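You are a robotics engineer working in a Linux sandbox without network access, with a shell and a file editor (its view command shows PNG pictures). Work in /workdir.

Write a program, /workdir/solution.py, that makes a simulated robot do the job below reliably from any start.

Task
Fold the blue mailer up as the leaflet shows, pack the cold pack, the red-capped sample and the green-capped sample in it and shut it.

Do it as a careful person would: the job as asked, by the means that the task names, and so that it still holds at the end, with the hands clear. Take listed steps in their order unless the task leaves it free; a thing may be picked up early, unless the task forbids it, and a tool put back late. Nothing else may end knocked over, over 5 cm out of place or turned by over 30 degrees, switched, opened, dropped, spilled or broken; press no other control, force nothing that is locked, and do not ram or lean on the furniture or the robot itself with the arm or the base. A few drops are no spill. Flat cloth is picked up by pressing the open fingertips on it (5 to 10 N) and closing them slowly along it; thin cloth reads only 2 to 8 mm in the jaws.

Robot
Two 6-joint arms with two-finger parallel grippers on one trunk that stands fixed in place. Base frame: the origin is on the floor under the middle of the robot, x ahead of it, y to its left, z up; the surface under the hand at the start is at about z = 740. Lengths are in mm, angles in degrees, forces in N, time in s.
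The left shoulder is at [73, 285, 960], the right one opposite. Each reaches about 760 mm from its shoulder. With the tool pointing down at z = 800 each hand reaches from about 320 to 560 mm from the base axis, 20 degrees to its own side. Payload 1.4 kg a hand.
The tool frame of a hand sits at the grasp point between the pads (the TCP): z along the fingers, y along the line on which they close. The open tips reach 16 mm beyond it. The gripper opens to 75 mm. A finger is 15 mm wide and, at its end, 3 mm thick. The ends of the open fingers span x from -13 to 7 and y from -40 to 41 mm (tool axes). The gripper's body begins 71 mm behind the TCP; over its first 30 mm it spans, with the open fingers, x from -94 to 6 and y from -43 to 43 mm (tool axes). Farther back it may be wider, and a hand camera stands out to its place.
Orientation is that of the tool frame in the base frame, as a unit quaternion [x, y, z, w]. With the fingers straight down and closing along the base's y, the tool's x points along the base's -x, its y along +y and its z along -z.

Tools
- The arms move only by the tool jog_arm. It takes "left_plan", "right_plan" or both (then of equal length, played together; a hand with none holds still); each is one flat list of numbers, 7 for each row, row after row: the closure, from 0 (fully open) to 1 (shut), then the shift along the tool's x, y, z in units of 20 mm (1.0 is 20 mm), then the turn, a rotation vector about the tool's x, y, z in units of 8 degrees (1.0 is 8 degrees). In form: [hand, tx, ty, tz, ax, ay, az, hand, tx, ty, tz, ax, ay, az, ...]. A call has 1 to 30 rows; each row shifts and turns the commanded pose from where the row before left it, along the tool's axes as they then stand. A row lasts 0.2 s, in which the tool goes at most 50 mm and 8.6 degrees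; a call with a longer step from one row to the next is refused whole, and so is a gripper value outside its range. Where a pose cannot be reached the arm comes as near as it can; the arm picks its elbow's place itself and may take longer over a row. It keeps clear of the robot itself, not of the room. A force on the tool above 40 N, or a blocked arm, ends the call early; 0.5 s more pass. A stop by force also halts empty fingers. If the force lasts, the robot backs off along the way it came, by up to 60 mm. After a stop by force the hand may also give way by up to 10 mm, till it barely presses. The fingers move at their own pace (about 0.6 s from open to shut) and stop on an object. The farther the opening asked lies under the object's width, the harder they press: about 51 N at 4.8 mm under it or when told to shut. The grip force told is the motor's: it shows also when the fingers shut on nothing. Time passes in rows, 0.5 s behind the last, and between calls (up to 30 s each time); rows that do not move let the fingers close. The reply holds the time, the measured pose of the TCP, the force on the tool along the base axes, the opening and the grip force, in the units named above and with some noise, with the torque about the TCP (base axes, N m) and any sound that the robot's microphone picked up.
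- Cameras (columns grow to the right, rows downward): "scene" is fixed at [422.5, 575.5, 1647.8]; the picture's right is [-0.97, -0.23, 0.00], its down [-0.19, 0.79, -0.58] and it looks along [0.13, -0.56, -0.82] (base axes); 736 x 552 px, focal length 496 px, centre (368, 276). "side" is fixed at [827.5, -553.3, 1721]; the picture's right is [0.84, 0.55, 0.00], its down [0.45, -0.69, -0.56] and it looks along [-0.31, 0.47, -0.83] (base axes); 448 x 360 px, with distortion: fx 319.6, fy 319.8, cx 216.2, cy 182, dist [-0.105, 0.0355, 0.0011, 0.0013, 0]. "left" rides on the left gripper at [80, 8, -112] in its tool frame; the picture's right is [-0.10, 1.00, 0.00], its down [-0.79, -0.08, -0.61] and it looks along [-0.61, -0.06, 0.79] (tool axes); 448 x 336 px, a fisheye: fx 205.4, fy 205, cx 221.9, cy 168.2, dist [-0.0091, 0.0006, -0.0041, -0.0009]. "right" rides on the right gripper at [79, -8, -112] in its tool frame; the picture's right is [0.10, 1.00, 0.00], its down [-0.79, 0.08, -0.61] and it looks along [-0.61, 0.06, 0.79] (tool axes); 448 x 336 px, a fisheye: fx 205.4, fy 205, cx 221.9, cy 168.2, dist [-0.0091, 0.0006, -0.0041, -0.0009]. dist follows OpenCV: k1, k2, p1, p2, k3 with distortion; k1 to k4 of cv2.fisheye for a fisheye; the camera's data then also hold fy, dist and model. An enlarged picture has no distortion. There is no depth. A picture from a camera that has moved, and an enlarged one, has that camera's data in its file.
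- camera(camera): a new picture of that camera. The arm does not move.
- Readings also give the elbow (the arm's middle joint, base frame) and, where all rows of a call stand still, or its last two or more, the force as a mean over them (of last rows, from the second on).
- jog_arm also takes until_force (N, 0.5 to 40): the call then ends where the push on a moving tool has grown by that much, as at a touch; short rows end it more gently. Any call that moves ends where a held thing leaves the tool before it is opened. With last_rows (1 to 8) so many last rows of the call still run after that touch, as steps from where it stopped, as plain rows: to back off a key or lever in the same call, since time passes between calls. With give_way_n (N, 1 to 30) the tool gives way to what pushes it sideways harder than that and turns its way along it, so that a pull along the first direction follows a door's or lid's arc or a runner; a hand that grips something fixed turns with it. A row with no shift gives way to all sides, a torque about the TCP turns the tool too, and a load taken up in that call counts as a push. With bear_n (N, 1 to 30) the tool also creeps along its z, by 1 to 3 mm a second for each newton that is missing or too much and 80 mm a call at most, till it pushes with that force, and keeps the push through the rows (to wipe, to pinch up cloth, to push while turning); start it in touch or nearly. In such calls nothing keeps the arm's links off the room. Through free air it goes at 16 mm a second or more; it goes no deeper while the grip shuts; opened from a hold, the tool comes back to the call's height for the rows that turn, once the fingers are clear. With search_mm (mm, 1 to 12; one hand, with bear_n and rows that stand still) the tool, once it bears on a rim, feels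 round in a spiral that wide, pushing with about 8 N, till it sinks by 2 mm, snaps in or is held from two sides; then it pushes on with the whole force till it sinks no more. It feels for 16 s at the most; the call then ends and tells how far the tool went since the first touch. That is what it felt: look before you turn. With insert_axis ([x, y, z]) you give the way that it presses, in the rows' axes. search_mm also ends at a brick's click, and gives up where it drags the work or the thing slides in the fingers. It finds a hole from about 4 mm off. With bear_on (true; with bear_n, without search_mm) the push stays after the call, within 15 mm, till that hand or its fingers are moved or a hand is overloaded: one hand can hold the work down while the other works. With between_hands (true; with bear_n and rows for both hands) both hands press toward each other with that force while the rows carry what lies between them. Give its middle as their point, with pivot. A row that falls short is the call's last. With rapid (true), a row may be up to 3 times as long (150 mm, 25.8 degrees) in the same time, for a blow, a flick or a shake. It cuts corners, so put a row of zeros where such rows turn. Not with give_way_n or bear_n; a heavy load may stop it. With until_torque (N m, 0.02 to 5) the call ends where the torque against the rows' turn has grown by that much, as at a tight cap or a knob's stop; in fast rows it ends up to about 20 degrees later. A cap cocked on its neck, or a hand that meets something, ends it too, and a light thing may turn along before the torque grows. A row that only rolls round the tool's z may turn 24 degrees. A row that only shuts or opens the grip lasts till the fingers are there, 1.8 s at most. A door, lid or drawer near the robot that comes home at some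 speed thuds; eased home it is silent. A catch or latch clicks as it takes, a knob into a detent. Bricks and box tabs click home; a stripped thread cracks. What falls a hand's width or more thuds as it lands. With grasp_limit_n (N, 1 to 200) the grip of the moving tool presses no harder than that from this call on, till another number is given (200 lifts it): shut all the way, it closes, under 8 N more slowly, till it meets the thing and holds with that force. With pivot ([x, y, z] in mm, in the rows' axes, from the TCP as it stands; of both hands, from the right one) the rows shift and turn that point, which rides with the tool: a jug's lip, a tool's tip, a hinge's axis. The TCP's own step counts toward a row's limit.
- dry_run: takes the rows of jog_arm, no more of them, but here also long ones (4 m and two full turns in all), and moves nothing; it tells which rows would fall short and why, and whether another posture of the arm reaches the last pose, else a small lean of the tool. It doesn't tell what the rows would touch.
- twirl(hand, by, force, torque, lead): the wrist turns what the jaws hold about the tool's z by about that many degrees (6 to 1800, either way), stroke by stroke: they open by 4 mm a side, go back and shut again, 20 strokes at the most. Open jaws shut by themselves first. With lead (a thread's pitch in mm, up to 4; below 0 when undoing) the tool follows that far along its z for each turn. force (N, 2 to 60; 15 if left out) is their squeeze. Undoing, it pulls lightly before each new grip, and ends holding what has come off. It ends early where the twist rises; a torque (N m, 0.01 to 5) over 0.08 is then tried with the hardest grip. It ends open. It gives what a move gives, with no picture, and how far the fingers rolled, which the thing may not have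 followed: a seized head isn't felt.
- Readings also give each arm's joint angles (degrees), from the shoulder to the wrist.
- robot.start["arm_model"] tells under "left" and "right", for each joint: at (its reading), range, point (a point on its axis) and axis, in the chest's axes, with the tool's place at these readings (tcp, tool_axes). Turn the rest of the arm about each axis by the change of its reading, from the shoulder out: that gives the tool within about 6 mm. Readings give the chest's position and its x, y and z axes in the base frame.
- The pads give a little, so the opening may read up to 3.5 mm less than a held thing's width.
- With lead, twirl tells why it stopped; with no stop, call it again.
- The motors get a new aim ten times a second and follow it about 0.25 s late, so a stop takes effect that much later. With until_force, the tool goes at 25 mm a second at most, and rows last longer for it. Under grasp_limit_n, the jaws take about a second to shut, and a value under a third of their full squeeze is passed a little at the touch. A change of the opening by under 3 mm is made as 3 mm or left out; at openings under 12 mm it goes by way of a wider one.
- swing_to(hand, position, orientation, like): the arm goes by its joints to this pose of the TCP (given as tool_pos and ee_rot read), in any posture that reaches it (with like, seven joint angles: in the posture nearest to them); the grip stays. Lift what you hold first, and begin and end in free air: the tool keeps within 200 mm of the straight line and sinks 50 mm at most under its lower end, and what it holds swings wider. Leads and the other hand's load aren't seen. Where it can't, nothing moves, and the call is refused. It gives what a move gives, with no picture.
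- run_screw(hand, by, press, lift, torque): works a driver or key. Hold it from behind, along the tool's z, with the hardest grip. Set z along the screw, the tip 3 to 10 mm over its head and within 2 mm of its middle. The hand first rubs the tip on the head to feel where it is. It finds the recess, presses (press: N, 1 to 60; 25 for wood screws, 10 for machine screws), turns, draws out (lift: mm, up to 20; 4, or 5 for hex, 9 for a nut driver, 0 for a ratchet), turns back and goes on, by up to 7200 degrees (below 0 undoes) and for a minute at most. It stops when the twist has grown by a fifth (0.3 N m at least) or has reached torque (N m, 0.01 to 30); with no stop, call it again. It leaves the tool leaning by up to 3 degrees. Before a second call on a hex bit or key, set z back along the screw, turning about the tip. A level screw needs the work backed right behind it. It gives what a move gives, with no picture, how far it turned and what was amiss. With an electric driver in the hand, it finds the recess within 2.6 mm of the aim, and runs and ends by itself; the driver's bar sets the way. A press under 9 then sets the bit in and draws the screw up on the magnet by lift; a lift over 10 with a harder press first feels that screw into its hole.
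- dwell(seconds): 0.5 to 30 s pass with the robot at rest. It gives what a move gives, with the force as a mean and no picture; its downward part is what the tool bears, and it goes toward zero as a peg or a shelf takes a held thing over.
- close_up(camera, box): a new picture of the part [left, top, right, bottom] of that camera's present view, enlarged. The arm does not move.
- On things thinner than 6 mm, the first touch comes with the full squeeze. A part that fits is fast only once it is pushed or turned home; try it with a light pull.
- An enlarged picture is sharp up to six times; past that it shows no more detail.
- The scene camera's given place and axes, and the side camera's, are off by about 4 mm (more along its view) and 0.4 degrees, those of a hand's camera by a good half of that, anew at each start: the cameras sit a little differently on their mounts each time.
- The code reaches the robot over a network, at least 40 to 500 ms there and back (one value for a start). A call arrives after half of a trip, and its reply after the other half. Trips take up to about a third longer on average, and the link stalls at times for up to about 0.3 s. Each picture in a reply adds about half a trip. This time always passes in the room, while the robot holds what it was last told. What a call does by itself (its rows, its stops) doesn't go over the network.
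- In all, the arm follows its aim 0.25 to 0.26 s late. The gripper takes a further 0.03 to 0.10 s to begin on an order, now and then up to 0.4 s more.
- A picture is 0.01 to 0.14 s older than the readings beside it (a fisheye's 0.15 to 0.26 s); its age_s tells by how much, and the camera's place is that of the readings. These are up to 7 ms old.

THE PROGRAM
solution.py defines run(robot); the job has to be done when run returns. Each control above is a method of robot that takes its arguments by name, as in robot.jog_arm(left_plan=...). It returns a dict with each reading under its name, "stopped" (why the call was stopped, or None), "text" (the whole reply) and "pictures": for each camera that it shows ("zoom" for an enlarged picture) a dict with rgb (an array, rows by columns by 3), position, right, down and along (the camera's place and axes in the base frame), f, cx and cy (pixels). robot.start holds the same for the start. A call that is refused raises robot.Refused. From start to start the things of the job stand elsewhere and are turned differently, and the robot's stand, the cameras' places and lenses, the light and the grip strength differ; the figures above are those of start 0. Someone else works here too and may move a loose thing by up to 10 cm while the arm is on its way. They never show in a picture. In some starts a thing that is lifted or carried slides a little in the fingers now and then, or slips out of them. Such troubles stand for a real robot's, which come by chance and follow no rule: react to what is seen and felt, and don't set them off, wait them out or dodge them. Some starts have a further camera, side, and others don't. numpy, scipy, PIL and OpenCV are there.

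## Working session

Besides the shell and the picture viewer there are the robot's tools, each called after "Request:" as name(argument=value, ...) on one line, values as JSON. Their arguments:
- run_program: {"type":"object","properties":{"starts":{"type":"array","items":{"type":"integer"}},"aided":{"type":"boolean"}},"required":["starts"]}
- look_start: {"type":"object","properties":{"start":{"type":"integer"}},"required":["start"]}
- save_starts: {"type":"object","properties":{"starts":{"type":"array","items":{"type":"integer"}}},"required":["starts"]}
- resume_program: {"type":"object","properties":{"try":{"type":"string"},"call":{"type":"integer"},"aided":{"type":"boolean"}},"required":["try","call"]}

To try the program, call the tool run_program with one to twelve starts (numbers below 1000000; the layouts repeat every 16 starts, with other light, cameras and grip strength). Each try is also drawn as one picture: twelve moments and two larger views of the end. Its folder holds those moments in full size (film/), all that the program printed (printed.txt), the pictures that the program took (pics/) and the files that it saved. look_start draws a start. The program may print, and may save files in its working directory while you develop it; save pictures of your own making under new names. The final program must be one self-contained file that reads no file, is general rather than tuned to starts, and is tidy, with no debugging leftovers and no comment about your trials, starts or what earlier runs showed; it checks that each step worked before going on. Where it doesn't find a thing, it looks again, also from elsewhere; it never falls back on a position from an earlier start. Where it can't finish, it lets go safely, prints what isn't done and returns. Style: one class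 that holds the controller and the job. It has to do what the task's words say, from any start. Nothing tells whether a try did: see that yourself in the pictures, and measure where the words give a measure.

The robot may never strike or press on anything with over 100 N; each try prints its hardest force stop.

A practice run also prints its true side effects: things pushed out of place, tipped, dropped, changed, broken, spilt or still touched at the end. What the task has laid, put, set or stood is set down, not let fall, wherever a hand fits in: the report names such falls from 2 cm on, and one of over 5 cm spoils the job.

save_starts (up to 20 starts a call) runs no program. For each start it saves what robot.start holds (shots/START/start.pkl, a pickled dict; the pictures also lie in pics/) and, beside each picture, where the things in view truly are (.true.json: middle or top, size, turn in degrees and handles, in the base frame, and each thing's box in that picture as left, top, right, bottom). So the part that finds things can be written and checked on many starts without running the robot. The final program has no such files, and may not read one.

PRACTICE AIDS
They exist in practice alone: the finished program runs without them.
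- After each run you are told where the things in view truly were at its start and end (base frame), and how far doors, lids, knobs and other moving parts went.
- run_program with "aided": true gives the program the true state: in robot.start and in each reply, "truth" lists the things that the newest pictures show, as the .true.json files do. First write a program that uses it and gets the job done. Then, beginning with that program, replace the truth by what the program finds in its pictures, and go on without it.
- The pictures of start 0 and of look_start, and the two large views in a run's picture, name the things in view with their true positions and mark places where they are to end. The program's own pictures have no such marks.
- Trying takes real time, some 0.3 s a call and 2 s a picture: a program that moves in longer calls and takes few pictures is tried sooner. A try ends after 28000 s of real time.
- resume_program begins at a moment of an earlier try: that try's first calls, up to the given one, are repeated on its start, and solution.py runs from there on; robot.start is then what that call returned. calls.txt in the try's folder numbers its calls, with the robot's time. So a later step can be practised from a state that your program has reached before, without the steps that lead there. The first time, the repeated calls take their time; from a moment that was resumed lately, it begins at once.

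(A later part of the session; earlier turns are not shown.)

```bash
cd /workdir; cat src/d_fold.py
```

```text
    # Folding the tray

    @staticmethod
    def until(done, act, failure, tries=3):
        """Act until a check passes, a few times at the most."""
        for _ in range(tries):
            if not done():
                act()
        if not done():
            raise RuntimeError(failure)

    def inspect(self, hand, ranges):
        """Take a hand away and look at the folds that it worked on, each given as least, expected and most."""
        self.folds.update({name: expected for name, (_, expected, _) in ranges.items()})
        self.park(hand)
        self.look(ranges)

    def pressing(self, hand, x, y, force, rise=70, roll=0):
        """Aims that bring shut fingertips down on flat card: above it, touching, and pressing; y is toward the hand."""
        def aims(pitch):
            R = side_tool(SIDE[hand], rise, roll, pitch)
            place = vec(x, y * SIDE[hand], 3 + extent(R, UP))
            return self.at(place + 14 * UP, R), self.at(place, R), self.at(place, R, force=-force * UP)

        return aims(self.easiest(hand, aims, range(0, 48, 8)))

    def hold(self, hand, *spot):
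        """Hold the box down with one hand, leaving the other one free."""
        if norm(self.goal[hand].tip - self.pressing(hand, *spot)[1].tip) > 6:
            self.park(OTHER[hand])
            self.approach([hand], lambda _: self.pressing(hand, *spot)[0])
            self.go(hand, 30, *self.pressing(hand, *spot))

    def slide(self):
        """Draw the flat blank to where both hands reach all of it, as far as the things beside it leave room."""
        blank, (x, y) = RIM_POINT[RIM_CUT], self.centre[:2]
        things = np.concatenate([centre + footprint(name) @ about(Z, yaw).T for name, (centre, yaw) in self.things.items()])

        def cost(place):
            ways = [place * t + self.centre * (1 - t) + blank @ about(Z, self.yaw * (1 - t)).T for t in (1, .5)]
            squeeze = max(0, 14 - cKDTree(things).query(np.concatenate(ways))[0].min())
            return norm(abs(place[:2]) - WORK_PLACE) + 20 * squeeze + .3 * abs(place[1] - y)

        place = min((vec(x + dx, y + dy, TABLE) for dx in range(-46, 67, 7) for dy in range(-60, 61, 10)), key=cost)

        def draw():
            self.approach(HANDS, lambda hand: self.pressing(hand, 0, 135, 8)[0])
            down = {hand: self.pressing(hand, 0, 135, 8)[1:] for hand in HANDS}
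            self.move(30, down)
            self.centre, self.yaw = place, 0.0
            paths = {}
            for hand in HANDS:
                start, end = down[hand][1], self.pressing(hand, 0, 135, 8)[2]
                pull = start.wrench + np.r_[4 * unit(end.tip - start.tip), 0, 0, 0]
                paths[hand] = start._replace(wrench=pull), end._replace(wrench=pull), end
            self.move(40, paths)
            self.park(HANDS[0])
            self.inspect(HANDS[1], {})

        self.look()
        self.until(lambda: norm(self.centre - place) < 14 and abs(self.yaw) < 3.5, draw, "the blank does not slide")
        self.near, self.far = HANDS[::1 if self.centre[1] > 0 else -1]

    def hook(self, hand, hinge, way, length, stiffness, rest, angles, tilts=(30, 8), leans=range(0, 40, 8), grab=2):
        """Aims for one open finger at a flap's free edge: by distance and height from its crease, and by fold angle."""
        hinge, way = vec(*hinge, 0), vec(*way, 0)
        camera = -AHEAD if way[1] else LEFT * SIDE[hand]

        def spot(out, up, push=0, lift=0, gap=55, tilt=tilts[1]):
            R = turn(np.cross(UP, camera) * lean) @ tool(-UP * cos(tilt) - way * sin(tilt), camera)
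            return self.at(hinge + way * out + UP * (up + 5.75 * abs(R[2, 0]) + .3), R, gap, UP * lift - way * push,
                           finger=np.sign(R[:, 1] @ way))

        def under(angle, load=1, gap=None, out=0):
            c, s, tilt = cos(angle), sin(angle), np.interp(angle, (35, 82), tilts)
            push, slant = load * np.interp(angle, (0, 40, 80), (grab, grab * .75, 0)), max(angle, 90 - tilt)
            lift, depth = load * crease(stiffness, angle, rest) / (length - np.interp(angle, (80, 95), (0, 13))), min(16, length * s)
            return spot(length * c + 1.5 * s - depth * cos(slant) + out, length * s + 1.5 - 1.5 * c - depth * sin(slant),
                        push * c + lift * s, lift * c - push * s, np.interp(angle, (60, 90), (55, 32)) if gap is None else gap, tilt)

        for lean in leans:
            if self.room(hand, spot(length + 10, 90), *map(under, angles)) > 12:
                break
        return spot, under

    def pry(self, hand, hinge, length, stiffness, now, top, first=45):
        """Stand up a flap at the hand's side: bend it off the table by friction on its edge, then get under it."""
        way = LEFT * SIDE[hand]
        spot, under = self.hook(hand, hinge, way[:2], length, stiffness, 0, (10, 45, 90, top))
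        self.travel(hand, spot(length + 10, 14))
        if now < 14:
            self.go(hand, 30, spot(length + 6, 0), spot(length + 6, 0, 0, -3))
            self.braced(hand, 20, spot(length, 0, 4, -3), spot(length, 0, 8, -3))
            radius = length + (self.pose(hand)[0] - self.goal[hand].tip) @ self.axes @ way

            def arc(angle, push=7):
                return spot(radius * cos(angle), radius * sin(angle), push * cos(.65 * angle), -push * sin(.65 * angle))

            self.braced(hand, 35, *map(arc, range(0, first + 1, 5)))
            self.braced(hand, 60, arc(first, 0), spot(length + 8, length * .7), spot(length + 10, 10, tilt=30))
        self.braced(hand, 30, spot(length + 8, 0, tilt=30), spot(length + 8, 0, 0, -2, tilt=30), spot(length - 7, 0, 2, -2, tilt=30))
        self.braced(hand, 35, *map(under, range(12, 83, 7)))
        return under

    def overfold(self, hand, under, way, start, top):
        """Push a flap far past upright and hold it there, so that it springs back to upright."""
        self.braced(hand, 40, *map(under, [*np.arange(start, top, 6), top]))
        self.press_to(hand, under(top), UP * cos(top) - way * sin(top))
        self.wait(6)
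        self.braced(hand, 60, *(under(angle, max(0, (angle - 88) / (top - 88)), 32) for angle in np.linspace(top, 72, 10)))

    def start_front(self):
        """Bend the front wall off the table by the near ear."""
        hand, side = self.near, SIDE[self.near]
        ear = "front ear", side

        def on_ear(pitch, angle, gap=0, load=1):
            Q, shift = lie(ear, {"front": angle, ear: 82})
            normal, place, along = Q[:, 2] * -side, shift + Q @ vec(-98, 143 * side, 0), vec(sin(pitch - angle), 0, -cos(pitch - angle))
            along -= normal * (along @ normal)
            R, arm = tool(along, np.cross(normal, along)), (place - (-61.5, 0, 1.5)) * (1, 0, 1)
            return self.at(place + R[:, 2] * 6, R, gap, load * np.cross(LEFT, arm) / (arm @ arm) * (15 + angle))

        self.hold(self.far, -40, 45, 18)
        self.pry(hand, (-82, 95 * side), 57.4, .93, self.folds[ear], 82)
        holding = partial(on_ear, self.easiest(hand, lambda pitch: (on_ear(pitch, 0), on_ear(pitch, 45)), range(24, 2, -2)))
        self.go(hand, 40, holding(0, 30, 0))
        if self.pinch({hand: holding(0, 0, 0)}, 20):
            self.go(hand, 30, *map(holding, range(0, 46, 3)))
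            self.wait(3)
            self.go(hand, 40, holding(35), holding(25, 0, 0))
        self.let_go(hand, 30)
        self.inspect(hand, {"front": (0, 23, 42), ear: (0, 47, 75)})

    def flatten_ear(self):
        """Press the near front ear back, since a bent ear would jam the wall."""
        hand, ear = self.near, ("front ear", SIDE[self.near])

        def on_ear(angle, clear=0):
            Q, shift = lie(ear, {"front": self.folds["front"], ear: angle})
            return self.at(shift + Q @ vec(-95, 140 * SIDE[hand], 1.5 + clear) + 1.5 * UP, DOWN, 0, Q[:, 2] * (0 if clear else -.6))

        start = self.folds[ear]
        self.travel(hand, on_ear(start, 14))
        self.go(hand, 50, *map(on_ear, np.linspace(start, -4, 6)))
        self.wait(8)
        self.go(hand, 60, on_ear(25, 14))
        self.inspect(hand, {"front": (0, 17, 35), ear: (-6, 11, 45)})

    def push_front(self, hand, top):
        """Push the front wall from outside: far over, to crease it, or just upright, where its crease then holds it."""
        now, creased = self.folds["front"], top < 100
        _, under = self.hook(hand, (-61.5, -24 * SIDE[hand]), (-1, 0), 73, 3 if creased else 8.5, 76 if creased else now,
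                             (now, 90, top), (4, 2), (30,), 0 if creased else 2.5)
        self.travel(hand, under(now - 8 * creased, 0, out=12))
        if creased:
            self.go(hand, 40, *map(under, (70, 80, top, 80, 70)))
        else:
            self.overfold(hand, under, -AHEAD, now, top)
        ears = {("front ear", side): (-15, -3, 15) for side in (1, -1) if not creased}
        self.inspect(hand, {"front": (12, 84, 100), **ears})

    def raise_front(self):
        def push():
            self.hold(self.far, 20, 84, 15, 58, 10)
            self.push_front(self.near, 147)

        self.until(lambda: self.folds["front"] > 12, self.start_front, "the front wall does not come off the table", 4)
        self.until(lambda: self.folds["front ear", SIDE[self.near]] < 18, self.flatten_ear, "the front ear stays bent")
        self.until(lambda: self.folds["front"] > 74, push, "the front wall does not stay up")

    def fold_front_ear(self, hand):
        ear, side = ("front ear", SIDE[hand]), SIDE[hand]
        R = side_tool(side, 90, roll=40, pitch=8)

        def on_ear(angle, clear=0):
            Q, shift = lie(ear, {"front": self.folds["front"], ear: angle})
            push = 0 if clear else np.interp(angle, (0, 90, 170), (.12, .8, 1.35))
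            return self.at(shift + Q @ vec(-99.5, 139 * side, -1.5 - clear - extent(R, Q[:, 2])), R, 0, Q[:, 2] * push)

        def push():
            self.hold(OTHER[hand], 10, 70, 15, 62, 5)
            self.travel(hand, on_ear(self.folds[ear], 16))
            self.go(hand, 50, *map(on_ear, np.linspace(self.folds[ear], 160, 20)))
            self.press_to(hand, on_ear(160), self.axes.T @ unit(on_ear(160).wrench[:3]))
            self.wait(6)
            self.go(hand, 60, *(on_ear(angle, 2) for angle in np.linspace(160, 70, 10)))
            self.inspect(hand, {"front": (58, 70, 94), ear: (0, 90, 112)})

        self.until(lambda: self.folds[ear] > 80, push, "a front ear does not stay folded")

    def fold_back_ear(self, hand):
        ear, side = ("back ear", SIDE[hand]), SIDE[hand]

        def flip():
            self.hold(OTHER[hand], 78, 58, 15, 77)
            self.overfold(hand, self.pry(hand, (84, 95 * side), 57.4, .93, self.folds[ear], 155), LEFT * side, 82, 155)
            self.inspect(hand, {ear: (0, 91, 112)})

        self.until(lambda: self.folds[ear] > 76, flip, "a back ear does not stay folded", 4)

    def raise_side(self, hand):
        """Take a side strip by its end and crease the outer wall, so that the strip stands off the table."""
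        side = SIDE[hand]
        outer, top, inner = (("outer", side), ("top", side), ("inner", side))

        def lift():
            self.hold(OTHER[hand], 0, 10, 16, 82)
            end = self.pry(hand, (0, 175 * side), 75, 2.5, self.folds[top] + self.folds[inner], 82, 55)(82, 1, 0)
            pitch = np.degrees(np.arcsin(self.axes[:, 0] @ end.axes[:, 2]))

            def on_end(angle, rise, load=1):
                Q, shift = lie(inner, {outer: angle, top: (rise - angle) / 2, inner: (rise - angle) / 2})
                return self.at(shift + Q @ vec(0, 235 * side, 0), side_tool(side, rise, pitch=pitch), 0,
                               vec(0, -side * sin(angle), cos(angle)) * load * crease(5, angle) / 73)

            if self.pinch({hand: end}):
                self.go(hand, 50, *(on_end(angle, np.interp(angle, (0, 45, 85), (82, 68, 78))) for angle in range(15, 86, 5)))
                self.wait(2)
                self.go(hand, 60, on_end(65, 66, .5), on_end(46, 58, 0))
            self.let_go(hand, 30)
            self.inspect(hand, {outer: (0, 41, 60), inner: (-10, 13, 50)})

        self.until(lambda: self.folds[outer] > 25, lift, "a side wall does not come off the table", 4)

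    def fold_ears(self):
        self.fold_front_ear(self.near)
        self.fold_front_ear(self.far)
        self.fold_back_ear(self.far)
        self.fold_back_ear(self.near)

    def raise_sides(self):
        def nudge():
            self.hold(self.near, 20, 58, 12, 73)
            self.push_front(self.far, 90)

        self.raise_side(self.far)
        self.until(lambda: self.folds["front"] > 80, nudge, "the front wall leans outward")
        self.raise_side(self.near)

    def take_back_ear(self, hand, up, deep, pitches):
        """Pinch a back ear at a height up the back wall and a depth from it."""
        def aims(pitch):
            Q, shift = lie("back", self.folds)
            R, place = side_tool(SIDE[hand], 90, pitch=pitch), shift + Q @ vec(61.5 + up, 95 * SIDE[hand], deep)
            return self.at(place, R), self.at(place - R[:, 2] * 45, R)

        self.take([hand], lambda _: aims(self.easiest(hand, aims, pitches))[0], 44, 200)

    def bearing(self, hand, angle, by=0, load=1):
        """The aim of a hand on a back ear, turned on with the wall, that holds the wall at an angle and the floor down."""
        hinge, Q, weight = self.centre + self.axes @ vec(61.5, 60 * SIDE[hand], 1.5), turn(-self.axes[:, 1] * by), -5 * UP
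        tip = hinge + Q @ (self.goal[hand].tip - hinge)
        torque = np.cross(hinge - tip, weight) - self.axes[:, 1] * crease(8, angle)
        return Aim(tip, Q @ self.goal[hand].axes, 0, load * np.r_[weight, torque])

    def raise_back(self):
        """Raise the back wall by its ears, hand over hand; the near hand goes on holding it."""
        def turn_to(angle):
            now = self.folds["back"]
            self.go(self.near, 40, *(self.bearing(self.near, a, a - now) for a in np.linspace(now, angle, 9)))
            self.folds["back"] = angle
            self.look({"back": (angle - 24, angle, angle + 9), "lid": (-15, -3, 9)})

        def pass_to(hand, *grip):
            angle, other = self.folds["back"], OTHER[hand]
            self.take_back_ear(hand, *grip)
            self.move(40, {hand: [self.bearing(hand, angle)], other: [self.bearing(other, angle, load=0)]})
            self.let_go(other, 44)

        self.park(self.far)
        self.take_back_ear(self.near, 40, 32, (4, 8, 12))
        turn_to(50)
        pass_to(self.far, 38, 36, (16, 22, 28, 34))
        pass_to(self.near, 52, 28, (10, 14))
        self.park(self.far)
        self.until(lambda: 86 < self.folds["back"] < 91, lambda: turn_to(88), "the back wall does not stand upright", 5)

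    def roll(self, hand):
        """Roll a side strip over the ears with one finger while the other backs it, and press its tabs into the slots."""
        side = SIDE[hand]
        outer, top, inner = (("outer", side), ("top", side), ("inner", side))
        start, bent, upright = self.folds[outer], self.folds[top] + self.folds[inner], side_tool(side, 90, pitch=35)

        def on_inner(angle, curl, radius, clear=0):
            Q, shift = lie(inner, {outer: angle, top: curl / 2, inner: curl / 2})
            place = shift + Q @ vec(10, (178 + radius) * side, -2.5 - clear)
            tilt = np.interp(angle + curl, (60, 110, 180, 225, 270), (50, 48, 28, 15, 0))
            gap = np.clip((100.3 - side * place[1]) / cos(tilt) + max(0, 90 - curl) / 2, 0, 68) if angle >= 90 else 30
            force = Q[:, 2] * ((crease(5, angle, start - 8) + 40) / (radius + 73) if curl <= 30 else 170 / (radius + 6.7 * cos(curl / 2)))
            force[1] = -side * max(-side * force[1], 2) if curl > 70 else force[1]
            return self.at(place, about(X, -side * tilt) @ upright, gap, force * (clear == 0), finger=-side)

        def astride(height, gap, press=0):
            return self.at((10, (100.3 - max(gap, 11) / 2) * side, height), upright, gap, -press * UP,
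                           np.cross(upright @ (6, 0, -80), -press * UP))

        def latch():
            for gap in (26, 14):
                self.go(hand, 30, astride(10, gap), grip=200)
            for press in (20, 26, 31):
                for gap in (13, 7, 12):
                    self.go(hand, 30, astride(14, gap, press))
                self.wait(3)
            self.go(hand, 30, astride(14, 12))

        self.travel(hand, on_inner(start, bent, 40, 14))
        self.braced(hand, 50, *(on_inner(a, np.interp(a, (start, 90), (bent, 30)), 40) for a in np.linspace(start, 90, 8)))
        self.braced(hand, 30, *between(on_inner, (90, 30, 40), (90, 90, 48), (90, 136, 52), (90, 150, 62)))
        self.go(hand, 30, astride(10, 40))
        self.sounds = ""
        self.folds.update({outer: 90, top: 90, inner: 90})
        self.until(lambda: "click" in self.sounds, latch, "an inner wall does not click into its slots")

    def roll_sides(self):
        self.roll(self.far)
        self.go(self.far, 30, self.shifted(self.far, gap=0), grip=25)
        self.let_go(self.near, 44)
        self.inspect(self.near, {"back": (78, 87, 93)})
        self.roll(self.near)
        for hand in HANDS:
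            self.let_go(hand, 30, 110)
        self.park(self.far)
        self.inspect(self.near, {"back": (84, 89, 93), "front": (84, 89, 93)})
```

```bash
cd /workdir; cat src/e_pack.py src/f_shut.py; cat dev.py
```

```text
    # Packing

    @staticmethod
    def match(view, name, middle, reach, boxed=False):
        """How well a view shows a thing within a reach of a place, and the thing's middle and yaw there. The view is
        mapped at three heights, since the thing's outline holds at all of them."""
        steps = np.arange(-reach - 60, reach + 61, 2.)
        grid = np.concatenate(np.stack(np.broadcast_arrays(steps, steps[:, None], vec(5, 11, 17)[:, None, None]), -1)) + middle
        pixels = project(view["lens"], (grid - view["eye"]) @ view["frame"])
        free, light = sample(view["free"], pixels), np.log(sample(view["colour"], pixels) + 5)
        bare = (free > .9) & (sample(view["blue"], pixels) < .1)
        if bare.sum() < 1500:
            return 0, middle, 0
        red, green, blue = (light - np.median(light[bare], 0)).transpose(2, 0, 1)
        card = np.float32((blue - red > .5) & (blue - green > .15) & (red < -.3))
        usable = free * (1 - cv2.morphologyEx(card, cv2.MORPH_OPEN, np.ones((4, 4) if name == PACK else (1, 1))))
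        odd = np.min(np.split(np.clip(np.maximum(blue - red, abs(green - red) * 1.3) / .2, boxed, 1) * usable, 3), 0)
        ink = {PACK: blue - (red + green) / 2 - .2, RED: red - green - .08, GREEN: green - np.maximum(red, blue - .2) - .08}[name]
        ink = np.min(np.split(np.clip(ink / .2, 0, 1) * usable, 3)[2 if name == PACK else 1:], 0)

        def placed(yaw):
            shape, mark = stencils(name, yaw)
            scores = np.sqrt(np.maximum(cv2.matchTemplate(odd, shape, cv2.TM_CCORR), 0)
                             * np.sqrt(np.clip(cv2.matchTemplate(ink, mark, cv2.TM_CCORR) / .55, 0, 1)))
            _, score, _, (column, row) = cv2.minMaxLoc(scores)
            return score, vec(middle[0] + steps[column + 30], middle[1] + steps[row + 30], middle[2]), yaw

        yaw = max(map(placed, range(0, 360, 12)), key=itemgetter(0))[2]
        return max(map(placed, range(yaw - 10, yaw + 11, 2)), key=itemgetter(0))

    def find(self, name):
        """Look for a thing on the table: where it was last seen, else beside the mailer, from several places."""
        hand = CARRIER[name]
        spots = [self.centre + self.axes @ vec(x, y * SIDE[hand], 0) for x, y in ((20, 370), (-20, 230), (150, 330), (40, 480), (-60, 330))]
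        for spot in ([self.things[name][0]] if name in self.things else []) + spots:
            viewpoint = self.eased(hand, Aim(spot + (25, 0, 140), DOWN, 75))
            if self.room(hand, viewpoint) > 2:
                self.travel(hand, viewpoint)
                score, *place = self.match(self.view(hand), name, spot, 170)
                if score > SEEN:
                    self.things[name] = place
                    return
        raise RuntimeError(f"the {name} is not found")

    def survey(self):
        self.until(lambda: self.calibrated, self.calibrate, "the cameras do not agree on the flat mailer")
        for name in SIZES:
            self.find(name)

    def pick(self, name):
        """Take a thing by its long sides, after a last look from just above it. Where the trunk is in the way of the
        carrying posture, the thing is only turned on the spot."""
        hand, width = CARRIER[name], SIZES[name][1]

        def grasp(way, height, gap=0):
            Q = about(Z, way[0])
            return Aim(self.things[name][0] + Q @ GRIP + UP * height, Q @ about(Y, -way[1]) @ DOWN, gap)

        def best_way():
            ways = [(self.things[name][1] + more, pitch) for more in (0, 180) for pitch in (CARRY_PITCH, 0, -12, -24)]
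            rooms = [self.room(hand, grasp(way, 0), grasp(way, 50)) for way in ways]
            return max(zip(ways, rooms), key=lambda pair: (pair[1] > 4 and pair[0][1] == CARRY_PITCH, pair[1]))[0]

        self.find(name)
        for _ in range(3):
            heading, pitch = best_way()
            self.travel(hand, self.eased(hand, grasp((heading, min(pitch, 0)), 50, 75)))
            score, centre, yaw = self.match(self.view(hand), name, self.things[name][0], 110)
            if score < SEEN:
                return
            moved, self.things[name] = norm(centre - self.things[name][0]), (centre, yaw)
            if moved < 12:
                break
        way, gap = best_way(), min(75, width + 20)
        self.travel(hand, grasp(way, 30, gap), 100)
        self.go(hand, 40, grasp(way, 0, gap))
        self.go(hand, 40, grasp(way, 0), grip=20)
        self.wait(.6)
        if abs(self.opening(hand) - width) < 6 and way[1] == CARRY_PITCH:
            self.load = hand, grasp(way, 36), grasp(way, 0)
            return self.go(hand, 80, grasp(way, 36))
        if abs(self.opening(hand) - width) < 6:
            across = max((90, 270), key=lambda heading: self.room(hand, grasp((heading, way[1]), 0), grasp((heading, CARRY_PITCH), 0)))
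            self.go(hand, 60, grasp(way, 3), *self.leg(hand, grasp(way, 3), grasp((across, way[1]), 3)), grasp((across, way[1]), 0))
        self.let_go(hand, gap)

    def put(self, name, y, tilt):
        """Carry the held thing low to the box, over its wall and down onto its floor, and let go of it there."""
        hand, width = CARRIER[name], SIZES[name][1]

        def holding(y, height, lean=0, gap=0):
            Q = about(X, lean)
            return self.at(vec(3, y, 3 + height + width / 2 * abs(Q[2, 1])) + Q @ GRIP, Q @ about(Y, -CARRY_PITCH) @ DOWN, gap)

        beside, over = 165 * SIDE[hand], y * .65
        self.go(hand, 120, *self.leg(hand, self.goal[hand], holding(beside, 36)))
        self.look()
        for speed, aims in ((120, [holding(beside, 92)]), (120, [holding(over, 92)]), (80, [holding(over, 26)]),
                            (40, [holding(y, 20, tilt), holding(y, 0, tilt)])):
            if abs(self.opening(hand) - width) > 6:
                self.load = None
                return
            self.go(hand, speed, *aims)
        gap = self.opening(hand) + 5
        self.go(hand, 40, holding(y, 0, tilt, gap))
        self.wait(.5)
        self.load = None
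        self.go(hand, 60, holding(y - tilt * .3, 20, tilt, gap))
        self.go(hand, 150, holding(over, 50, 0, gap), holding(over, 100, 0, gap))

    def in_box(self, name):
        """Where across the box a thing lies in it, as seen from above; None if it is not there."""
        hand = CARRIER[name]
        self.travel(hand, self.eased(hand, self.at((-15, 100 * SIDE[hand], 120), side_tool(SIDE[hand], 70, 60))))
        score, centre, _ = self.match(self.view(hand), name, self.centre + 3 * UP, 70, True)
        x, y, _ = (centre - self.centre) @ self.axes
        return y if score > SEEN_IN_BOX and abs(x) < 20 and abs(y) < 66 else None

    def pack(self):
        """Lay the three things side by side, the outer ones first."""
        def stow(name):
            self.park(OTHER[CARRIER[name]])
            self.look()
            self.pick(name)
            if self.load:
                y = {PACK: 54, RED: -57}.get(name) or (self.packed[PACK] - 26 + self.packed[RED] + 23) / 2
                self.put(name, y, {PACK: 12, RED: -12, GREEN: 0}[name])
                self.packed[name] = self.in_box(name)

        for name in SIZES:
            self.until(lambda: self.packed.get(name) is not None, partial(stow, name), f"the {name} does not get into the box", 5)
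        self.park(HANDS[0])
        self.inspect(HANDS[1], {"lid": (-9, 0, 9)})

    # Shutting the lid

    def on_wing(self, hand, lid, fold, share=0):
        """The aim of a hand on a wing's upper edge, bearing a share of the lid's spring."""
        side, folds = SIDE[hand], {"back": 89, "lid": lid, ("wing", SIDE[hand]): fold}
        (Q, shift), across = lie(("wing", side), folds), lie("lid", folds)[0][:, 0]
        R, place = tool(Q @ vec(-cos(34), -side * sin(34), 0), Q[:, 1] * side), shift + Q @ vec(210.5, 136 * side, 0)
        return self.at(place, R, 0, -UP * share * crease(12, lid) / max(40, 62 - place[0]), across * side * crease(6, fold) * (share > 0))

    def on_tuck(self, hand, lid, tuck, lid_torque=0, tuck_torque=0):
        """The aim of a hand on the tuck flap's side, loading the lid's crease and the flap's with these torques."""
        Q, shift = lie("tuck", {"back": 90, "lid": lid, "tuck": tuck})
        R, force = tool(Q @ vec(-sin(72), -SIDE[hand] * cos(72), 0), Q[:, 1] * SIDE[hand]), UP * (tuck_torque - lid_torque) / (121 * sin(lid))
        return self.at(shift + Q @ vec(301.5, 58 * SIDE[hand], 0), R, 0, force, -LEFT * tuck_torque - np.cross(Q[:, 0] * 46, force))

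    def fold_wings(self):
        """Pinch both wings, draw the box between the hands, fold the wings, and tip the lid till the walls catch them."""
        lid = self.folds["lid"] + self.folds["back"] - 89
        self.take(HANDS, lambda hand: self.on_wing(hand, lid, 0), 36)
        self.centre, self.yaw = vec(*SHUT_PLACE, TABLE), 0.0
        self.move(40, {hand: [self.on_wing(hand, 0, 0)] for hand in HANDS})
        self.look()
        self.move(40, {hand: [self.on_wing(hand, 0, fold, share=.5) for fold in np.linspace(0, 98, 15)] for hand in HANDS})
        self.move(40, {hand: [self.on_wing(hand, lid, 98, share=.5) for lid in np.linspace(0, 42, 9)] for hand in HANDS})
        self.folds.update({"back": 89, "lid": 42, ("wing", 1): 92, ("wing", -1): 92})
        self.look({"lid": (30, 42, 51)})

    def leave_wing(self, hand):
        self.go(hand, 40, self.on_wing(hand, 42, 91))
        self.let_go(hand, 14)
        self.go(hand, 150, self.shifted(hand, (0, 80 * SIDE[hand], 15)))

    def anchor(self, hand):
        """Hold the box down by the top of a side wall, beside the lid."""
        R = side_tool(SIDE[hand], 40, pitch=10)

        def on_wall(y, up, force=0):
            return self.at((44, y * SIDE[hand], 76 + extent(R, UP) + up), R, force=-force * UP)

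        def press():
            self.travel(hand, on_wall(115, 18))
            self.go(hand, 40, on_wall(97, 10), on_wall(96, 4), on_wall(91.5, 2), on_wall(91.5, 0), on_wall(91.5, 0, 16))

        self.until(lambda: norm(self.pose(hand)[0] - on_wall(93, -3).tip) < 9, press, "the box cannot be held down")

    def crease_lid(self):
        """Take the lid over by the tuck flap, crease it with the wings inside, and give the flap a first bend."""
        hand, other = HANDS[::-1]
        on_tuck = partial(self.on_tuck, hand)

        def bend():
            lid, tuck = self.folds["lid"], self.folds["tuck"]
            self.anchor(other)
            if not .8 < self.opening(hand) < 7:
                self.take([hand], lambda _: on_tuck(lid, tuck), 40)
            self.braced(hand, 35, *between(on_tuck, (lid, tuck, crease(12, lid, 44), 0), (min(lid, 55), 20, 0, 280), (34, 47, -150, 330)))
            self.wait(5)
            self.braced(hand, 35, *between(on_tuck, (34, 47, -150, 330), (46, 24, 100, 0)))
            self.let_go(hand, 40)
            self.inspect(hand, {"lid": (24, 44, 72), "tuck": (0, 20, 45)})

        self.go(other, 40, self.on_wing(other, 42, 96, share=1))
        self.leave_wing(hand)
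        self.take([hand], lambda _: on_tuck(41, 0), 40)
        self.go(hand, 40, on_tuck(42, 0, 220))
        self.leave_wing(other)
        self.inspect(other, {"lid": (30, 42, 51)})
        self.go(hand, 35, *between(on_tuck, (42, 0, 220), (70, 0, 380)))
        self.folds["lid"] = 70
        self.look({"lid": (52, 70, 79)})
        self.until(lambda: self.folds["tuck"] > 12, bend, "the tuck flap does not bend")

    def crease_tuck(self):
        """Fold the tuck flap over by its edge, with the sloping backs of the shut fingers."""
        hand, other = HANDS[::-1]

        def on_edge(lid, tuck, tuck_torque=0, lid_torque=0, clear=0):
            Q, shift = lie("tuck", {"back": 90, "lid": lid, "tuck": tuck})
            R, normal = about(Y, -np.interp(lid + tuck, (70, 155), (12, 36))) @ DOWN, tuck_torque / 65
            along = np.clip((normal * (65 + 121 * cos(tuck)) - lid_torque) / (121 * sin(tuck) + 1), -normal, 3 * normal)
            place = shift + Q @ vec(320.5, -64 * SIDE[hand], -1.5) + R @ vec(16.3 + .74 * clear, 0, 11.8 - .67 * clear)
            return self.at(place, R, 0, Q[:, 2] * normal - Q[:, 0] * along)

        def push():
            lid, tuck = self.folds["lid"], self.folds["tuck"]
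            self.travel(hand, on_edge(lid, tuck, clear=22))
            self.anchor(other)
            self.go(hand, 40, on_edge(lid, tuck, clear=2))
            self.braced(hand, 35, *between(on_edge, (lid, tuck, 0, 0), (lid + 1, tuck + 3, 120, 150), (lid + 2, tuck + 18, 190, 150),
                                           (48, max(60, tuck + 22), 210, 150), (48, 85, 210, 100), (46, 111, 220, 0)))
            self.wait(3)
            self.braced(hand, 35, *(on_edge(46, tuck, 220 * max(0, tuck - 70) / 38, clear=(108 - tuck) * .15)
                                    for tuck in np.linspace(108, 50, 8)))
            self.inspect(hand, {"lid": (24, 46, 72), "tuck": (9, 63, 84)})

        self.until(lambda: self.folds["tuck"] > 48, push, "the tuck flap does not stay folded")

    def shut_lid(self):
        """With one finger on the tuck flap and one on the lid, steer the flap in behind the front wall; press the lid home."""
        hand, other = HANDS[::-1]

        def spanning(pitch):
            across = vec(cos(pitch), 0, sin(pitch))
            return across, np.cross(across, LEFT), turn(across * -32 * SIDE[hand]) @ tool(np.cross(LEFT, across), LEFT * SIDE[hand])

        def astride(lid, tuck, pitch, tuck_torque=0, lid_torque=0, spare=75, up=0):
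            folds = {"back": 89, "lid": lid, "tuck": tuck}
            (L, origin), (Q, shift), (across, above, R) = lie("lid", folds), lie("tuck", folds), spanning(pitch)
            place = shift + Q @ vec(293.5, -50 * SIDE[hand], -1.5)
            gap = min(75, spare - (1.5 + (place - origin) @ L[:, 2]) / (across @ L[:, 2]))
            return self.at(place + across * gap / 2 + above * (up + 3), R, gap, Q[:, 2] * tuck_torque / 38 + L[:, 2] * lid_torque / 97)

        def on_lid(lid, force, pitch, gap):
            (L, origin), (across, above, R) = lie("lid", {"back": 89, "lid": lid}), spanning(pitch)
            return self.at(origin + L @ vec(231.5, -50 * SIDE[hand], -1.5) - across * gap / 2 + 3 * above, R, gap, L[:, 2] * force)

        def steer(lid, tuck):
            self.anchor(other)
            self.travel(hand, astride(lid, tuck, 20, up=40))
            self.go(hand, 60, astride(lid, tuck, 20, up=8))
            keys = ((lid, tuck, 20, 0, 0, 75), (lid, tuck + 3, 20, 60, 0, 75), (lid + 1, 85, 22, 130, 0, 75), (lid + 1, 100, 25, 165, 0, 60),
                    (lid + 1, 113, 30, 200, 0, 20), (lid + 1, 113, 30, 200, 0, 0), (lid + 6, 113, 35, 200, 250, 0),
                    (60, 113, 42, 200, 300, 0), (68, 112, 48, 190, 330, 0))
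            for pair in zip(keys, keys[1:]):
                self.braced(hand, 35, *between(astride, *pair))
            gap = self.goal[hand].gap
            self.braced(hand, 35, *between(on_lid, (68, 3.5, 48, gap), (69, 3.5, 35, gap + 14), (70, 3.5, 20, 72), (78, 4, 20, 72)))
            self.folds.update(lid=78, tuck=100)
            self.go(other, 40, self.shifted(other), self.shifted(other, (0, 25 * SIDE[other], 20)))
            self.park(other)

        def shut():
            if self.folds["lid"] < 68:
                steer(self.folds["lid"], self.folds["tuck"])
            else:
                self.travel(hand, on_lid(self.folds["lid"] - 10, 0, 20, 72))
            self.go(hand, 35, *between(on_lid, (self.folds["lid"], 4, 20, 72), (90, 7, 20, 72), (90, 12, 20, 72)))
            self.wait(8)
            self.lift_off(hand, 40)
            self.inspect(hand, {"lid": (36, 90, 96), "tuck": (54, 90, 114)})

        self.until(lambda: self.folds["back"] + self.folds["lid"] > 173, shut, "the lid does not stay shut")
        if self.folds["tuck"] < 78:
            raise RuntimeError("the tuck flap is not inside the box")

    # The job

    def steps(self):
        return (("find the mailer and the things", self.survey), ("slide the blank into reach", self.slide),
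                ("raise the front wall", self.raise_front), ("fold the ears", self.fold_ears),
                ("raise the side walls", self.raise_sides), ("raise the back wall", self.raise_back),
                ("roll the inner walls", self.roll_sides), ("pack the three things", self.pack),
                ("fold the wings", self.fold_wings), ("crease the lid", self.crease_lid),
                ("fold the tuck flap", self.crease_tuck), ("shut the lid", self.shut_lid))

    def withdraw(self):
        """Put back a carried thing, let go of the card and take the hands away, as far as that can be done."""
        with suppress(RuntimeError, self.robot.Refused):
            if self.load:
                hand, above, down = self.load
                self.travel(hand, above, 120, 40)
                self.go(hand, 40, down)
        for act in (lambda hand: self.let_go(hand, min(75, self.opening(hand) + 12), 30), self.park):
            for hand in HANDS:
                with suppress(RuntimeError, self.robot.Refused):
                    act(hand)

    def run(self):
        steps = self.steps()
        for k, (_, step) in enumerate(steps):
            try:
                step()
            except (RuntimeError, self.robot.Refused) as trouble:
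                self.withdraw()
                print(f"Stopped because {trouble}. Not done:", ", ".join(name for name, _ in steps[k:]))
                return
        print("The mailer is folded, packed and shut.")


def run(robot):
    Mailer(robot).run()
import pickle,sys,traceback,time,os
from mailer import *
from PIL import Image
np.set_printoptions(precision=1,suppress=True,linewidth=200)
TN={'front':'front wall','back':'back wall','lid':'lid','tuck':'tuck flap'}; SH={'front':'F','back':'B','lid':'lid','tuck':'tuck'}
for _s,_n in((1,'left'),(-1,'right')):
    for a,b,c in(('front ear','front ear','fe'),('back ear','back ear','be'),('wing','lid wing','w'),('outer','outer wall','o'),('top','wall top','t'),('inner','inner wall','i')): TN[a,_s]=_n+' '+b; SH[a,_s]=_n[0]+c
def f(v,n=0): return '['+' '.join(f'{x:.{n}f}' for x in v)+']'
def where(k=2):
    w=[x.name for x in traceback.extract_stack() if x.filename.endswith('mailer.py') and x.name not in('until','go','braced','move','run','<lambda>','inspect')]
    return '/'.join(w[-k:])
class Spy:
    def __init__(s,robot,dev): s._r,s._d=robot,dev; s.Refused=robot.Refused; s.start=robot.start
    def __getattr__(s,name):
        def call(**k):
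            r=getattr(s._r,name)(**k); s._d.calls+=1; s._d.heard(r); return r
        return call
class Dev(Mailer):
    trust=False
    def __init__(s,robot,load=None):
        s.log=open('log.txt','w'); s.calls=0; s.true={}; s.seen={}; s.tf=dict.fromkeys(TN,0.); s.shown=dict(s.tf); s.gauge=(0,0j); s.t=0; s.n=0; s.cams=dict(robot.start.get('pictures',{}))
        if load:
            s.__dict__.update(pickle.load(open(load,'rb'))); s.robot=Spy(robot,s)
        else: s.heard(robot.start); super().__init__(Spy(robot,s))
    def save(s,name):
        pickle.dump({k:v for k,v in s.__dict__.items() if k not in('robot','log','n','trust')},open(name+'.pkl','wb')); s.p('saved',name,s.calls)
    def p(s,*a): print(f'{s.t:.0f}',*a,file=s.log,flush=True)
    def heard(s,r):
        s.t=r.get('time_s',s.t)
        if r.get('truth'):
            s.seen={x['name']:x for x in r['truth']}; s.true.update(s.seen)
            s.tf.update({k:s.seen['blue mailer '+n]['now'] for k,n in TN.items() if 'blue mailer '+n in s.seen})
        for l in r.get('text','').split('\n'):
            if r is not getattr(s,'_start',None) and re.search('stopped|heard|reach|refus',l): s.p('>>',l[:220])
    def true_box(s):
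        t=s.seen; m=s.true['blue mailer']; P=[(0,0)]; Q=[m['centre'][:2]]
        for k,p in (('front wall',(-61.5,0)),('back wall',(61.5,0)),('left outer wall',(0,98.3)),('right outer wall',(0,-98.3))):
            if 'blue mailer '+k in t: P.append(p); Q.append(t['blue mailer '+k]['pivot'][:2])
        P,Q=np.array(P)@(1,1j),np.array(Q)@(1,1j); w=((Q-Q.mean())*(P-P.mean()).conj()).sum()+3000*np.exp(1j*np.radians(m['yaw']+90)); w/=abs(w); c=Q.mean()-w*P.mean()
        return s.mine((c.real,c.imag),np.degrees(np.angle(w)))
    def mine(s,c,yaw):
        z=complex(*c[:2])*np.exp(1j*np.radians(s.gauge[0]))+s.gauge[1]; return vec(z.real,z.imag,TABLE),yaw+s.gauge[0]
    def changes(s):
        o=''
        for k,v in s.tf.items():
            if abs(v-s.shown[k])>1.5: o+=f' {SH[k]}={v:.0f}'; s.shown[k]=v
        m=s.true.get('blue mailer')
        if m:
            b=(*m['centre'],m['yaw']+90,m['tilt'])
            if abs(np.subtract(b,s.shown.get('b',0))).max()>1.5: o+=' box'+f(b); s.shown['b']=b
        for k in SIZES:
            m=s.true.get(k)
            if m:
                b=(*m['centre'],m['yaw'],m['tilt'])
                if abs(np.subtract(b,s.shown.get(k,0))).max()>2.5: o+=' '+k[:3]+f(b); s.shown[k]=b
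        return o
    def move(s,speed,paths,grip=None,stops=2):
        super().move(speed,paths,grip,stops); o=where()
        for h in paths:
            p=s.pose(h)[0]; o+=f" {h[0]}{f((p-s.centre)@s.axes)} e{f((p-s.goal[h].tip)@s.axes)} g{s.opening(h):.0f}"
            if norm(s.goal[h].wrench[:3])>.3: o+=' F'+f(s.goal[h].wrench[:3]@s.axes)
            if norm(s.goal[h].wrench[:3])>17: o+=' N'+f(s.now[h+'_force'])
        s.p(o+s.changes())
    def wait(s,t):
        super().wait(t); s.p('wait',t,f([s.opening(h) for h in HANDS],1)+s.changes())
    def learn_errors(s,views):
        r=super().learn_errors(views); s.p('cal',[len(v) for v in views.values()],f'{r:.2f}',s.centre,f'{s.yaw:.1f}'); return r
    def calibrate(s):
        super().calibrate()
        if s.seen:
            s.gauge=(0,0j); c,y=s.true_box(); s.gauge=(s.yaw-y,complex(*s.centre[:2])-complex(*c[:2])*np.exp(1j*np.radians(s.yaw-y))); s.p('gauge',s.centre-c,f'{s.yaw-y:.1f}')
        for h in HANDS: s.p(h,f(s.errors[h],1),f(s.friction[h],2),f(s.droop[h],2))
    def small(s,v): return dict(lens=v['lens'],eye=v['eye'],frame=v['frame'],slack=v['slack'],free=(v['free']>.5))
    def track(s,views,ranges):
        if not s.shares: s.rec['views']=[s.small(v) for v in views]
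        s.shares.append(super().track(views,ranges)); return s.shares[-1]
    def look(s,ranges=None):
        ranges=ranges or {}; s.shares=[]; rec=s.rec=dict(ranges=ranges,prior=(s.centre,s.yaw,dict(s.folds)),where=where(3),t=s.t); err=None
        try: super().look(ranges)
        except RuntimeError as e: err=e
        rec['got']=(s.centre,s.yaw,dict(s.folds)); o=f"LOOK {where(3)} {f(s.shares,2)} "; s.rec=None
        if s.seen:
            c,y=s.true_box(); fresh=[k for k,n in TN.items() if 'blue mailer '+n in s.seen]; rec['truth']=(c,y,dict(s.tf),fresh,s.true['blue mailer'])
            o+=f"d{f((s.centre-c)[:2],1)} {s.yaw-y:.1f} "+' '.join(f"{SH[k]} {s.folds[k]:.0f}/{s.tf[k]:.0f}{'' if k in fresh else '?'}" for k in TN if k in ranges or (k in fresh and abs(s.folds[k]-s.tf[k])>5))
            if s.trust: s.centre,s.yaw=c,y; s.folds.update({k:s.tf[k] for k in fresh})
        else: o+=f"{f(s.centre[:2])} {s.yaw:.1f} "+' '.join(f"{SH[k]} {s.folds[k]:.0f}" for k in ranges)
        s.p(o); s.n+=1; pickle.dump(rec,open(f'look{s.calls:03d}.pkl','wb'))
        if err: raise err
    def match(s,view,name,middle,reach,boxed=False):
        sc,c,yaw=r=super().match(view,name,middle,reach,boxed); o=f'MATCH {where(2)} {name[:3]} {sc:.2f} {f(c[:2])} {yaw}'
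        if name in s.seen:
            tc,ty=s.mine(s.seen[name]['centre'],s.seen[name]['yaw']); k=180 if name==PACK else 360; o+=f" d{f((c-tc)[:2])} {(yaw-ty+k/2)%k-k/2:.0f}"
        s.p(o); pickle.dump(dict(view=s.small(view),args=(name,middle,reach),got=r,truth=s.seen.get(name) and (tc,ty)),open(f'match{s.calls:03d}.pkl','wb')); return r
    def cu(s,n,P=(0,0,30),w=200,c='scene'):
        if c not in s.cams: return
        cam=s.cams[c]; P=s.centre+s.axes@vec(*P); seen=np.array([cam[k] for k in('right','down','along')])@(P-cam['position']); u,v=project(cam,seen); w=w*cam['f']/seen[2]; H,W=cam['rgb'].shape[:2]
        r=s.robot.close_up(camera=c,box=[max(0,int(u-w)),max(0,int(v-w*.75)),min(W,int(u+w)),min(H,int(v+w*.75))])
        s.n+=1; Image.fromarray(r['pictures']['zoom']['rgb']).save(f'v{s.n:02d}_{n}.png')
    def play(s,first=0,last=99):
        for k,(name,step) in enumerate(s.steps()):
            if not first<=k<=last: continue
            try: s.p('====',k,name); step(); s.save(f's{k+1}')
            except Exception as e:
                s.p('FAIL',k,repr(e),[(x.name,x.lineno) for x in traceback.extract_tb(e.__traceback__)][1:]); print('FAIL',k,e); s.cu('fail'); return False
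        return True
```

```bash
cd /workdir; cat dry.py rp.py ed.py lg.sh st.sh; ls runs | tail -20; ls runs/092_start4
```

```text
"offline reach / clearance check of the whole chain"
import sys,traceback
from u1 import *
import mailer
class Dry(Mailer):
    def __init__(s,n,place=None):
        m,s.t=load(n); s.__dict__.update(m.__dict__); b=s.t['blue mailer']; s.centre,s.yaw=vec(*b['centre'][:2],TABLE),b['yaw']+90
        s.things={k:(vec(*s.t[k]['centre'][:2],TABLE),s.t[k]['yaw']) for k in SIZES}; s.stat={}; s.calls=0; s.rowsn=0; s.pics=0; s.place=place; s.hold_w={}
    def note(s,key,v):
        f=[x.name for x in traceback.extract_stack() if x.filename.endswith('mailer.py') and x.name not in('until','go','braced','move','run','<lambda>')]
        k=(key,'/'.join(f[-3:])); s.stat[k]=min(s.stat.get(k,999),v)
    def pose(s,h): return s.goal[h][:2]
    def angles(s,h): return s.solve(h,[s.goal[h]])[0][0]
    def opening(s,h): return max(s.goal[h].gap,s.hold_w.get(h,2.2))
    def wait(s,t): s.calls+=1
    def look(s,r=None): s.pics+=2
    def survey(s):
        for h in sorted(HANDS,key=lambda h:-abs(s.goal[h].tip[1])): s.park(h)
    def view(s,h): s.pics+=1
    def match(s,v,name,*a): return (1,s.centre+s.axes@vec(3,{PACK:54,RED:-57,GREEN:0}[name],0),0) if len(a)>2 else (1,*s.things[name])
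    def pick(s,name): s.hold_w[CARRIER[name]]=SIZES[name][1]; super().pick(name)
    def put(s,name,*a): super().put(name,*a); s.hold_w={}
    def slide(s):
        if s.place is None: super().slide()
        else:
            d=vec(*s.place[:2],TABLE)-s.centre; s.centre=s.centre+d; s.yaw=s.place[2]; s.near,s.far=HANDS[::1 if s.centre[1]>0 else -1]
            for h in HANDS: s.goal[h]=s.goal[h]._replace(tip=s.goal[h].tip+(0,d[1],0)); s.wanted[h]=s.angles(h); s.command[h]=forward(h,s.wanted[h])[:2]
        s.at_work=(s.centre[:2].round(),s.yaw)
    def move(s,speed,paths,grip=None,stops=2):
        steps=s.spaced(speed,paths); s.sounds='click click'
        for h,a in steps.items(): s.note('room',s.room(h,*a))
        plans={h:s.rows(h,a) for h,a in steps.items()}; n=len(next(iter(plans.values()))); s.calls+=-(-n//30); s.rowsn+=n
        for i in sorted({*range(0,n,3),n-1}):
            B=[s.balls(h,[steps[h][i] if h in steps else s.goal[h]]) for h in HANDS]
            s.note('hands',(norm(B[0][0][0][:,None]-B[1][0][0][None],axis=2)-B[0][1][:,None]-B[1][1]).min())
            for h,b in zip(HANDS,B):
                if (steps[h][i] if h in steps else s.goal[h]).wrench[2]<-10 and s.folds['outer',1]<80 and s.folds['outer',-1]<80:
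                    T,sh=folded(s.folds); card=s.centre+(apply(T[FACE_PANEL],FACE_POINT)+sh[FACE_PANEL])@s.axes.T; card=card[card[:,2]>TABLE+14]
                    if len(card): s.note('holder',(cKDTree(card).query(b[0][0])[0]-1.5-b[1]).min())
            cmd={h:plans[h][i][1][2] if h in plans else s.command[h] for h in HANDS}
            B=[s.balls(h,[Aim(p+R@TIP,R,(steps[h][i] if h in steps else s.goal[h]).gap)]) for h,(p,R) in cmd.items()]
            s.note('cmd',(norm(B[0][0][0][:,None]-B[1][0][0][None],axis=2)-B[0][1][:,None]-B[1][1]).min())
            for h in plans:
                p,R=cmd[h]; c=p+(CORNERS+TIP)@R.T; s.note('beam',np.maximum(c[:,0]-BEAM_FRONT,c[:,2]-BEAM_TOP).min())
        for h,r in plans.items(): s.wanted[h],s.slip[h],s.command[h],s.goal[h]=r[-1][1]
    def go(s,h,speed,*a,grip=None):
        if speed==125: s.note('route',s.clearance(h,a).min())
        super().go(h,speed,*a,grip=grip)
LIM=dict(room=9,hands=25,cmd=25,beam=8,route=99,holder=5)
def one(n,place=None):
    d=Dry(n,place); t0=time.time(); bad=[]
    for name,step in d.steps():
        try: step()
        except RuntimeError as e: bad.append(f'FAIL {name}: {e} {[x.name for x in traceback.extract_tb(e.__traceback__)][1:-1]}'); break
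    print(n,getattr(d,'at_work',''),f'calls {d.calls} rows {d.rowsn} pics {d.pics} {time.time()-t0:.0f}s',*bad,'; '.join(f'{k} {w} {v:.0f}' for (k,w),v in d.stat.items() if v<LIM[k]),flush=True)
if __name__=='__main__':
    for a in sys.argv[1:]:
        a=eval(a); one(*a) if isinstance(a,tuple) else one(a)
"replay helper: Dry instance from a saved state"
import pickle
from dry import *
def state(p):
    d=Dry.__new__(Dry); d.__dict__.update(pickle.load(open(p,'rb'))); d.stat={}; d.calls=0; d.rowsn=0; d.pics=0; d.place=None; d.hold_w={}; return d
def sub(f,a,b,n=1):
    f={'A':'a_geometry','B':'b_arms','C':'c_eyes','D':'d_fold','E':'e_pack','F':'f_shut'}.get(f); f='/workdir/src/'+f+'.py'
    s=open(f).read(); assert s.count(a)>=1,(f,a); assert n!=1 or s.count(a)==1,(f,a,s.count(a)); open(f,'w').write(s.replace(a,b))
#!/bin/bash
# lg.sh [pattern] [run-prefix]
for r in $(ls -d /workdir/runs/${2:-[0-9]}*_start*/ | tail -${K:-1}); do echo $r; grep -E "${1:-LOOK|MATCH|FAIL|>>|====|cal |gauge|saved}" $r/log.txt | cut -c1-${W:-200} | tail -${N:-120}; done
#!/bin/bash
# st.sh RUNGLOB FROMSTEP [TOSTEP] : compact log of steps
for r in $(ls -d /workdir/runs/$1/); do echo $r; sed 's/; the commanded pose.*//; s/roll\/latch //; s/stopped in row/stop/; s/the held thing left the tool/left/; s/ col\[[^]]*\]//; s/ red\[[^]]*\]//; s/ gre\[[^]]*\]//; s/out of reach, approached as far as the arm can/OOR/' $r/log.txt | awk -v a=$2 -v b=${3:-99} '$2=="===="{k=$3} k>=a&&k<=b' | grep -v "${V:-park/travel}" | cut -c1-${W:-170}; done
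078_start6
079_start6
080_start6
081_start6
082_start6
083_start6
084_start6
085_start6
086_start6
087_start6
088_start6
089_start0
089_start10
089_start2
090_start10
091_start10
092_start1
092_start3
092_start4
092_start5
calls.txt
film
film.png
log.txt
look064.pkl
look068.pkl
look076.pkl
look079.pkl
look097.pkl
look104.pkl
look108.pkl
look117.pkl
look121.pkl
look131.pkl
look136.pkl
look146.pkl
look150.pkl
look164.pkl
look169.pkl
look184.pkl
look189.pkl
look206.pkl
look210.pkl
look216.pkl
look221.pkl
look238.pkl
look243.pkl
look249.pkl
look252.pkl
look260.pkl
look269.pkl
look295.pkl
look320.pkl
look322.pkl
look334.pkl
look347.pkl
look360.pkl
look364.pkl
look376.pkl
look389.pkl
look401.pkl
look414.pkl
look418.pkl
look424.pkl
look428.pkl
look435.pkl
look445.pkl
look448.pkl
look457.pkl
match058.pkl
match060.pkl
match062.pkl
match324.pkl
match326.pkl
match344.pkl
match349.pkl
match351.pkl
match362.pkl
match366.pkl
match368.pkl
match387.pkl
match391.pkl
match393.pkl
match411.pkl
pics
printed.txt
s1.pkl
s10.pkl
s2.pkl
s3.pkl
s4.pkl
s5.pkl
s6.pkl
s7.pkl
s8.pkl
s9.pkl
solution.py
v46_fail.png
v47_end.png
```

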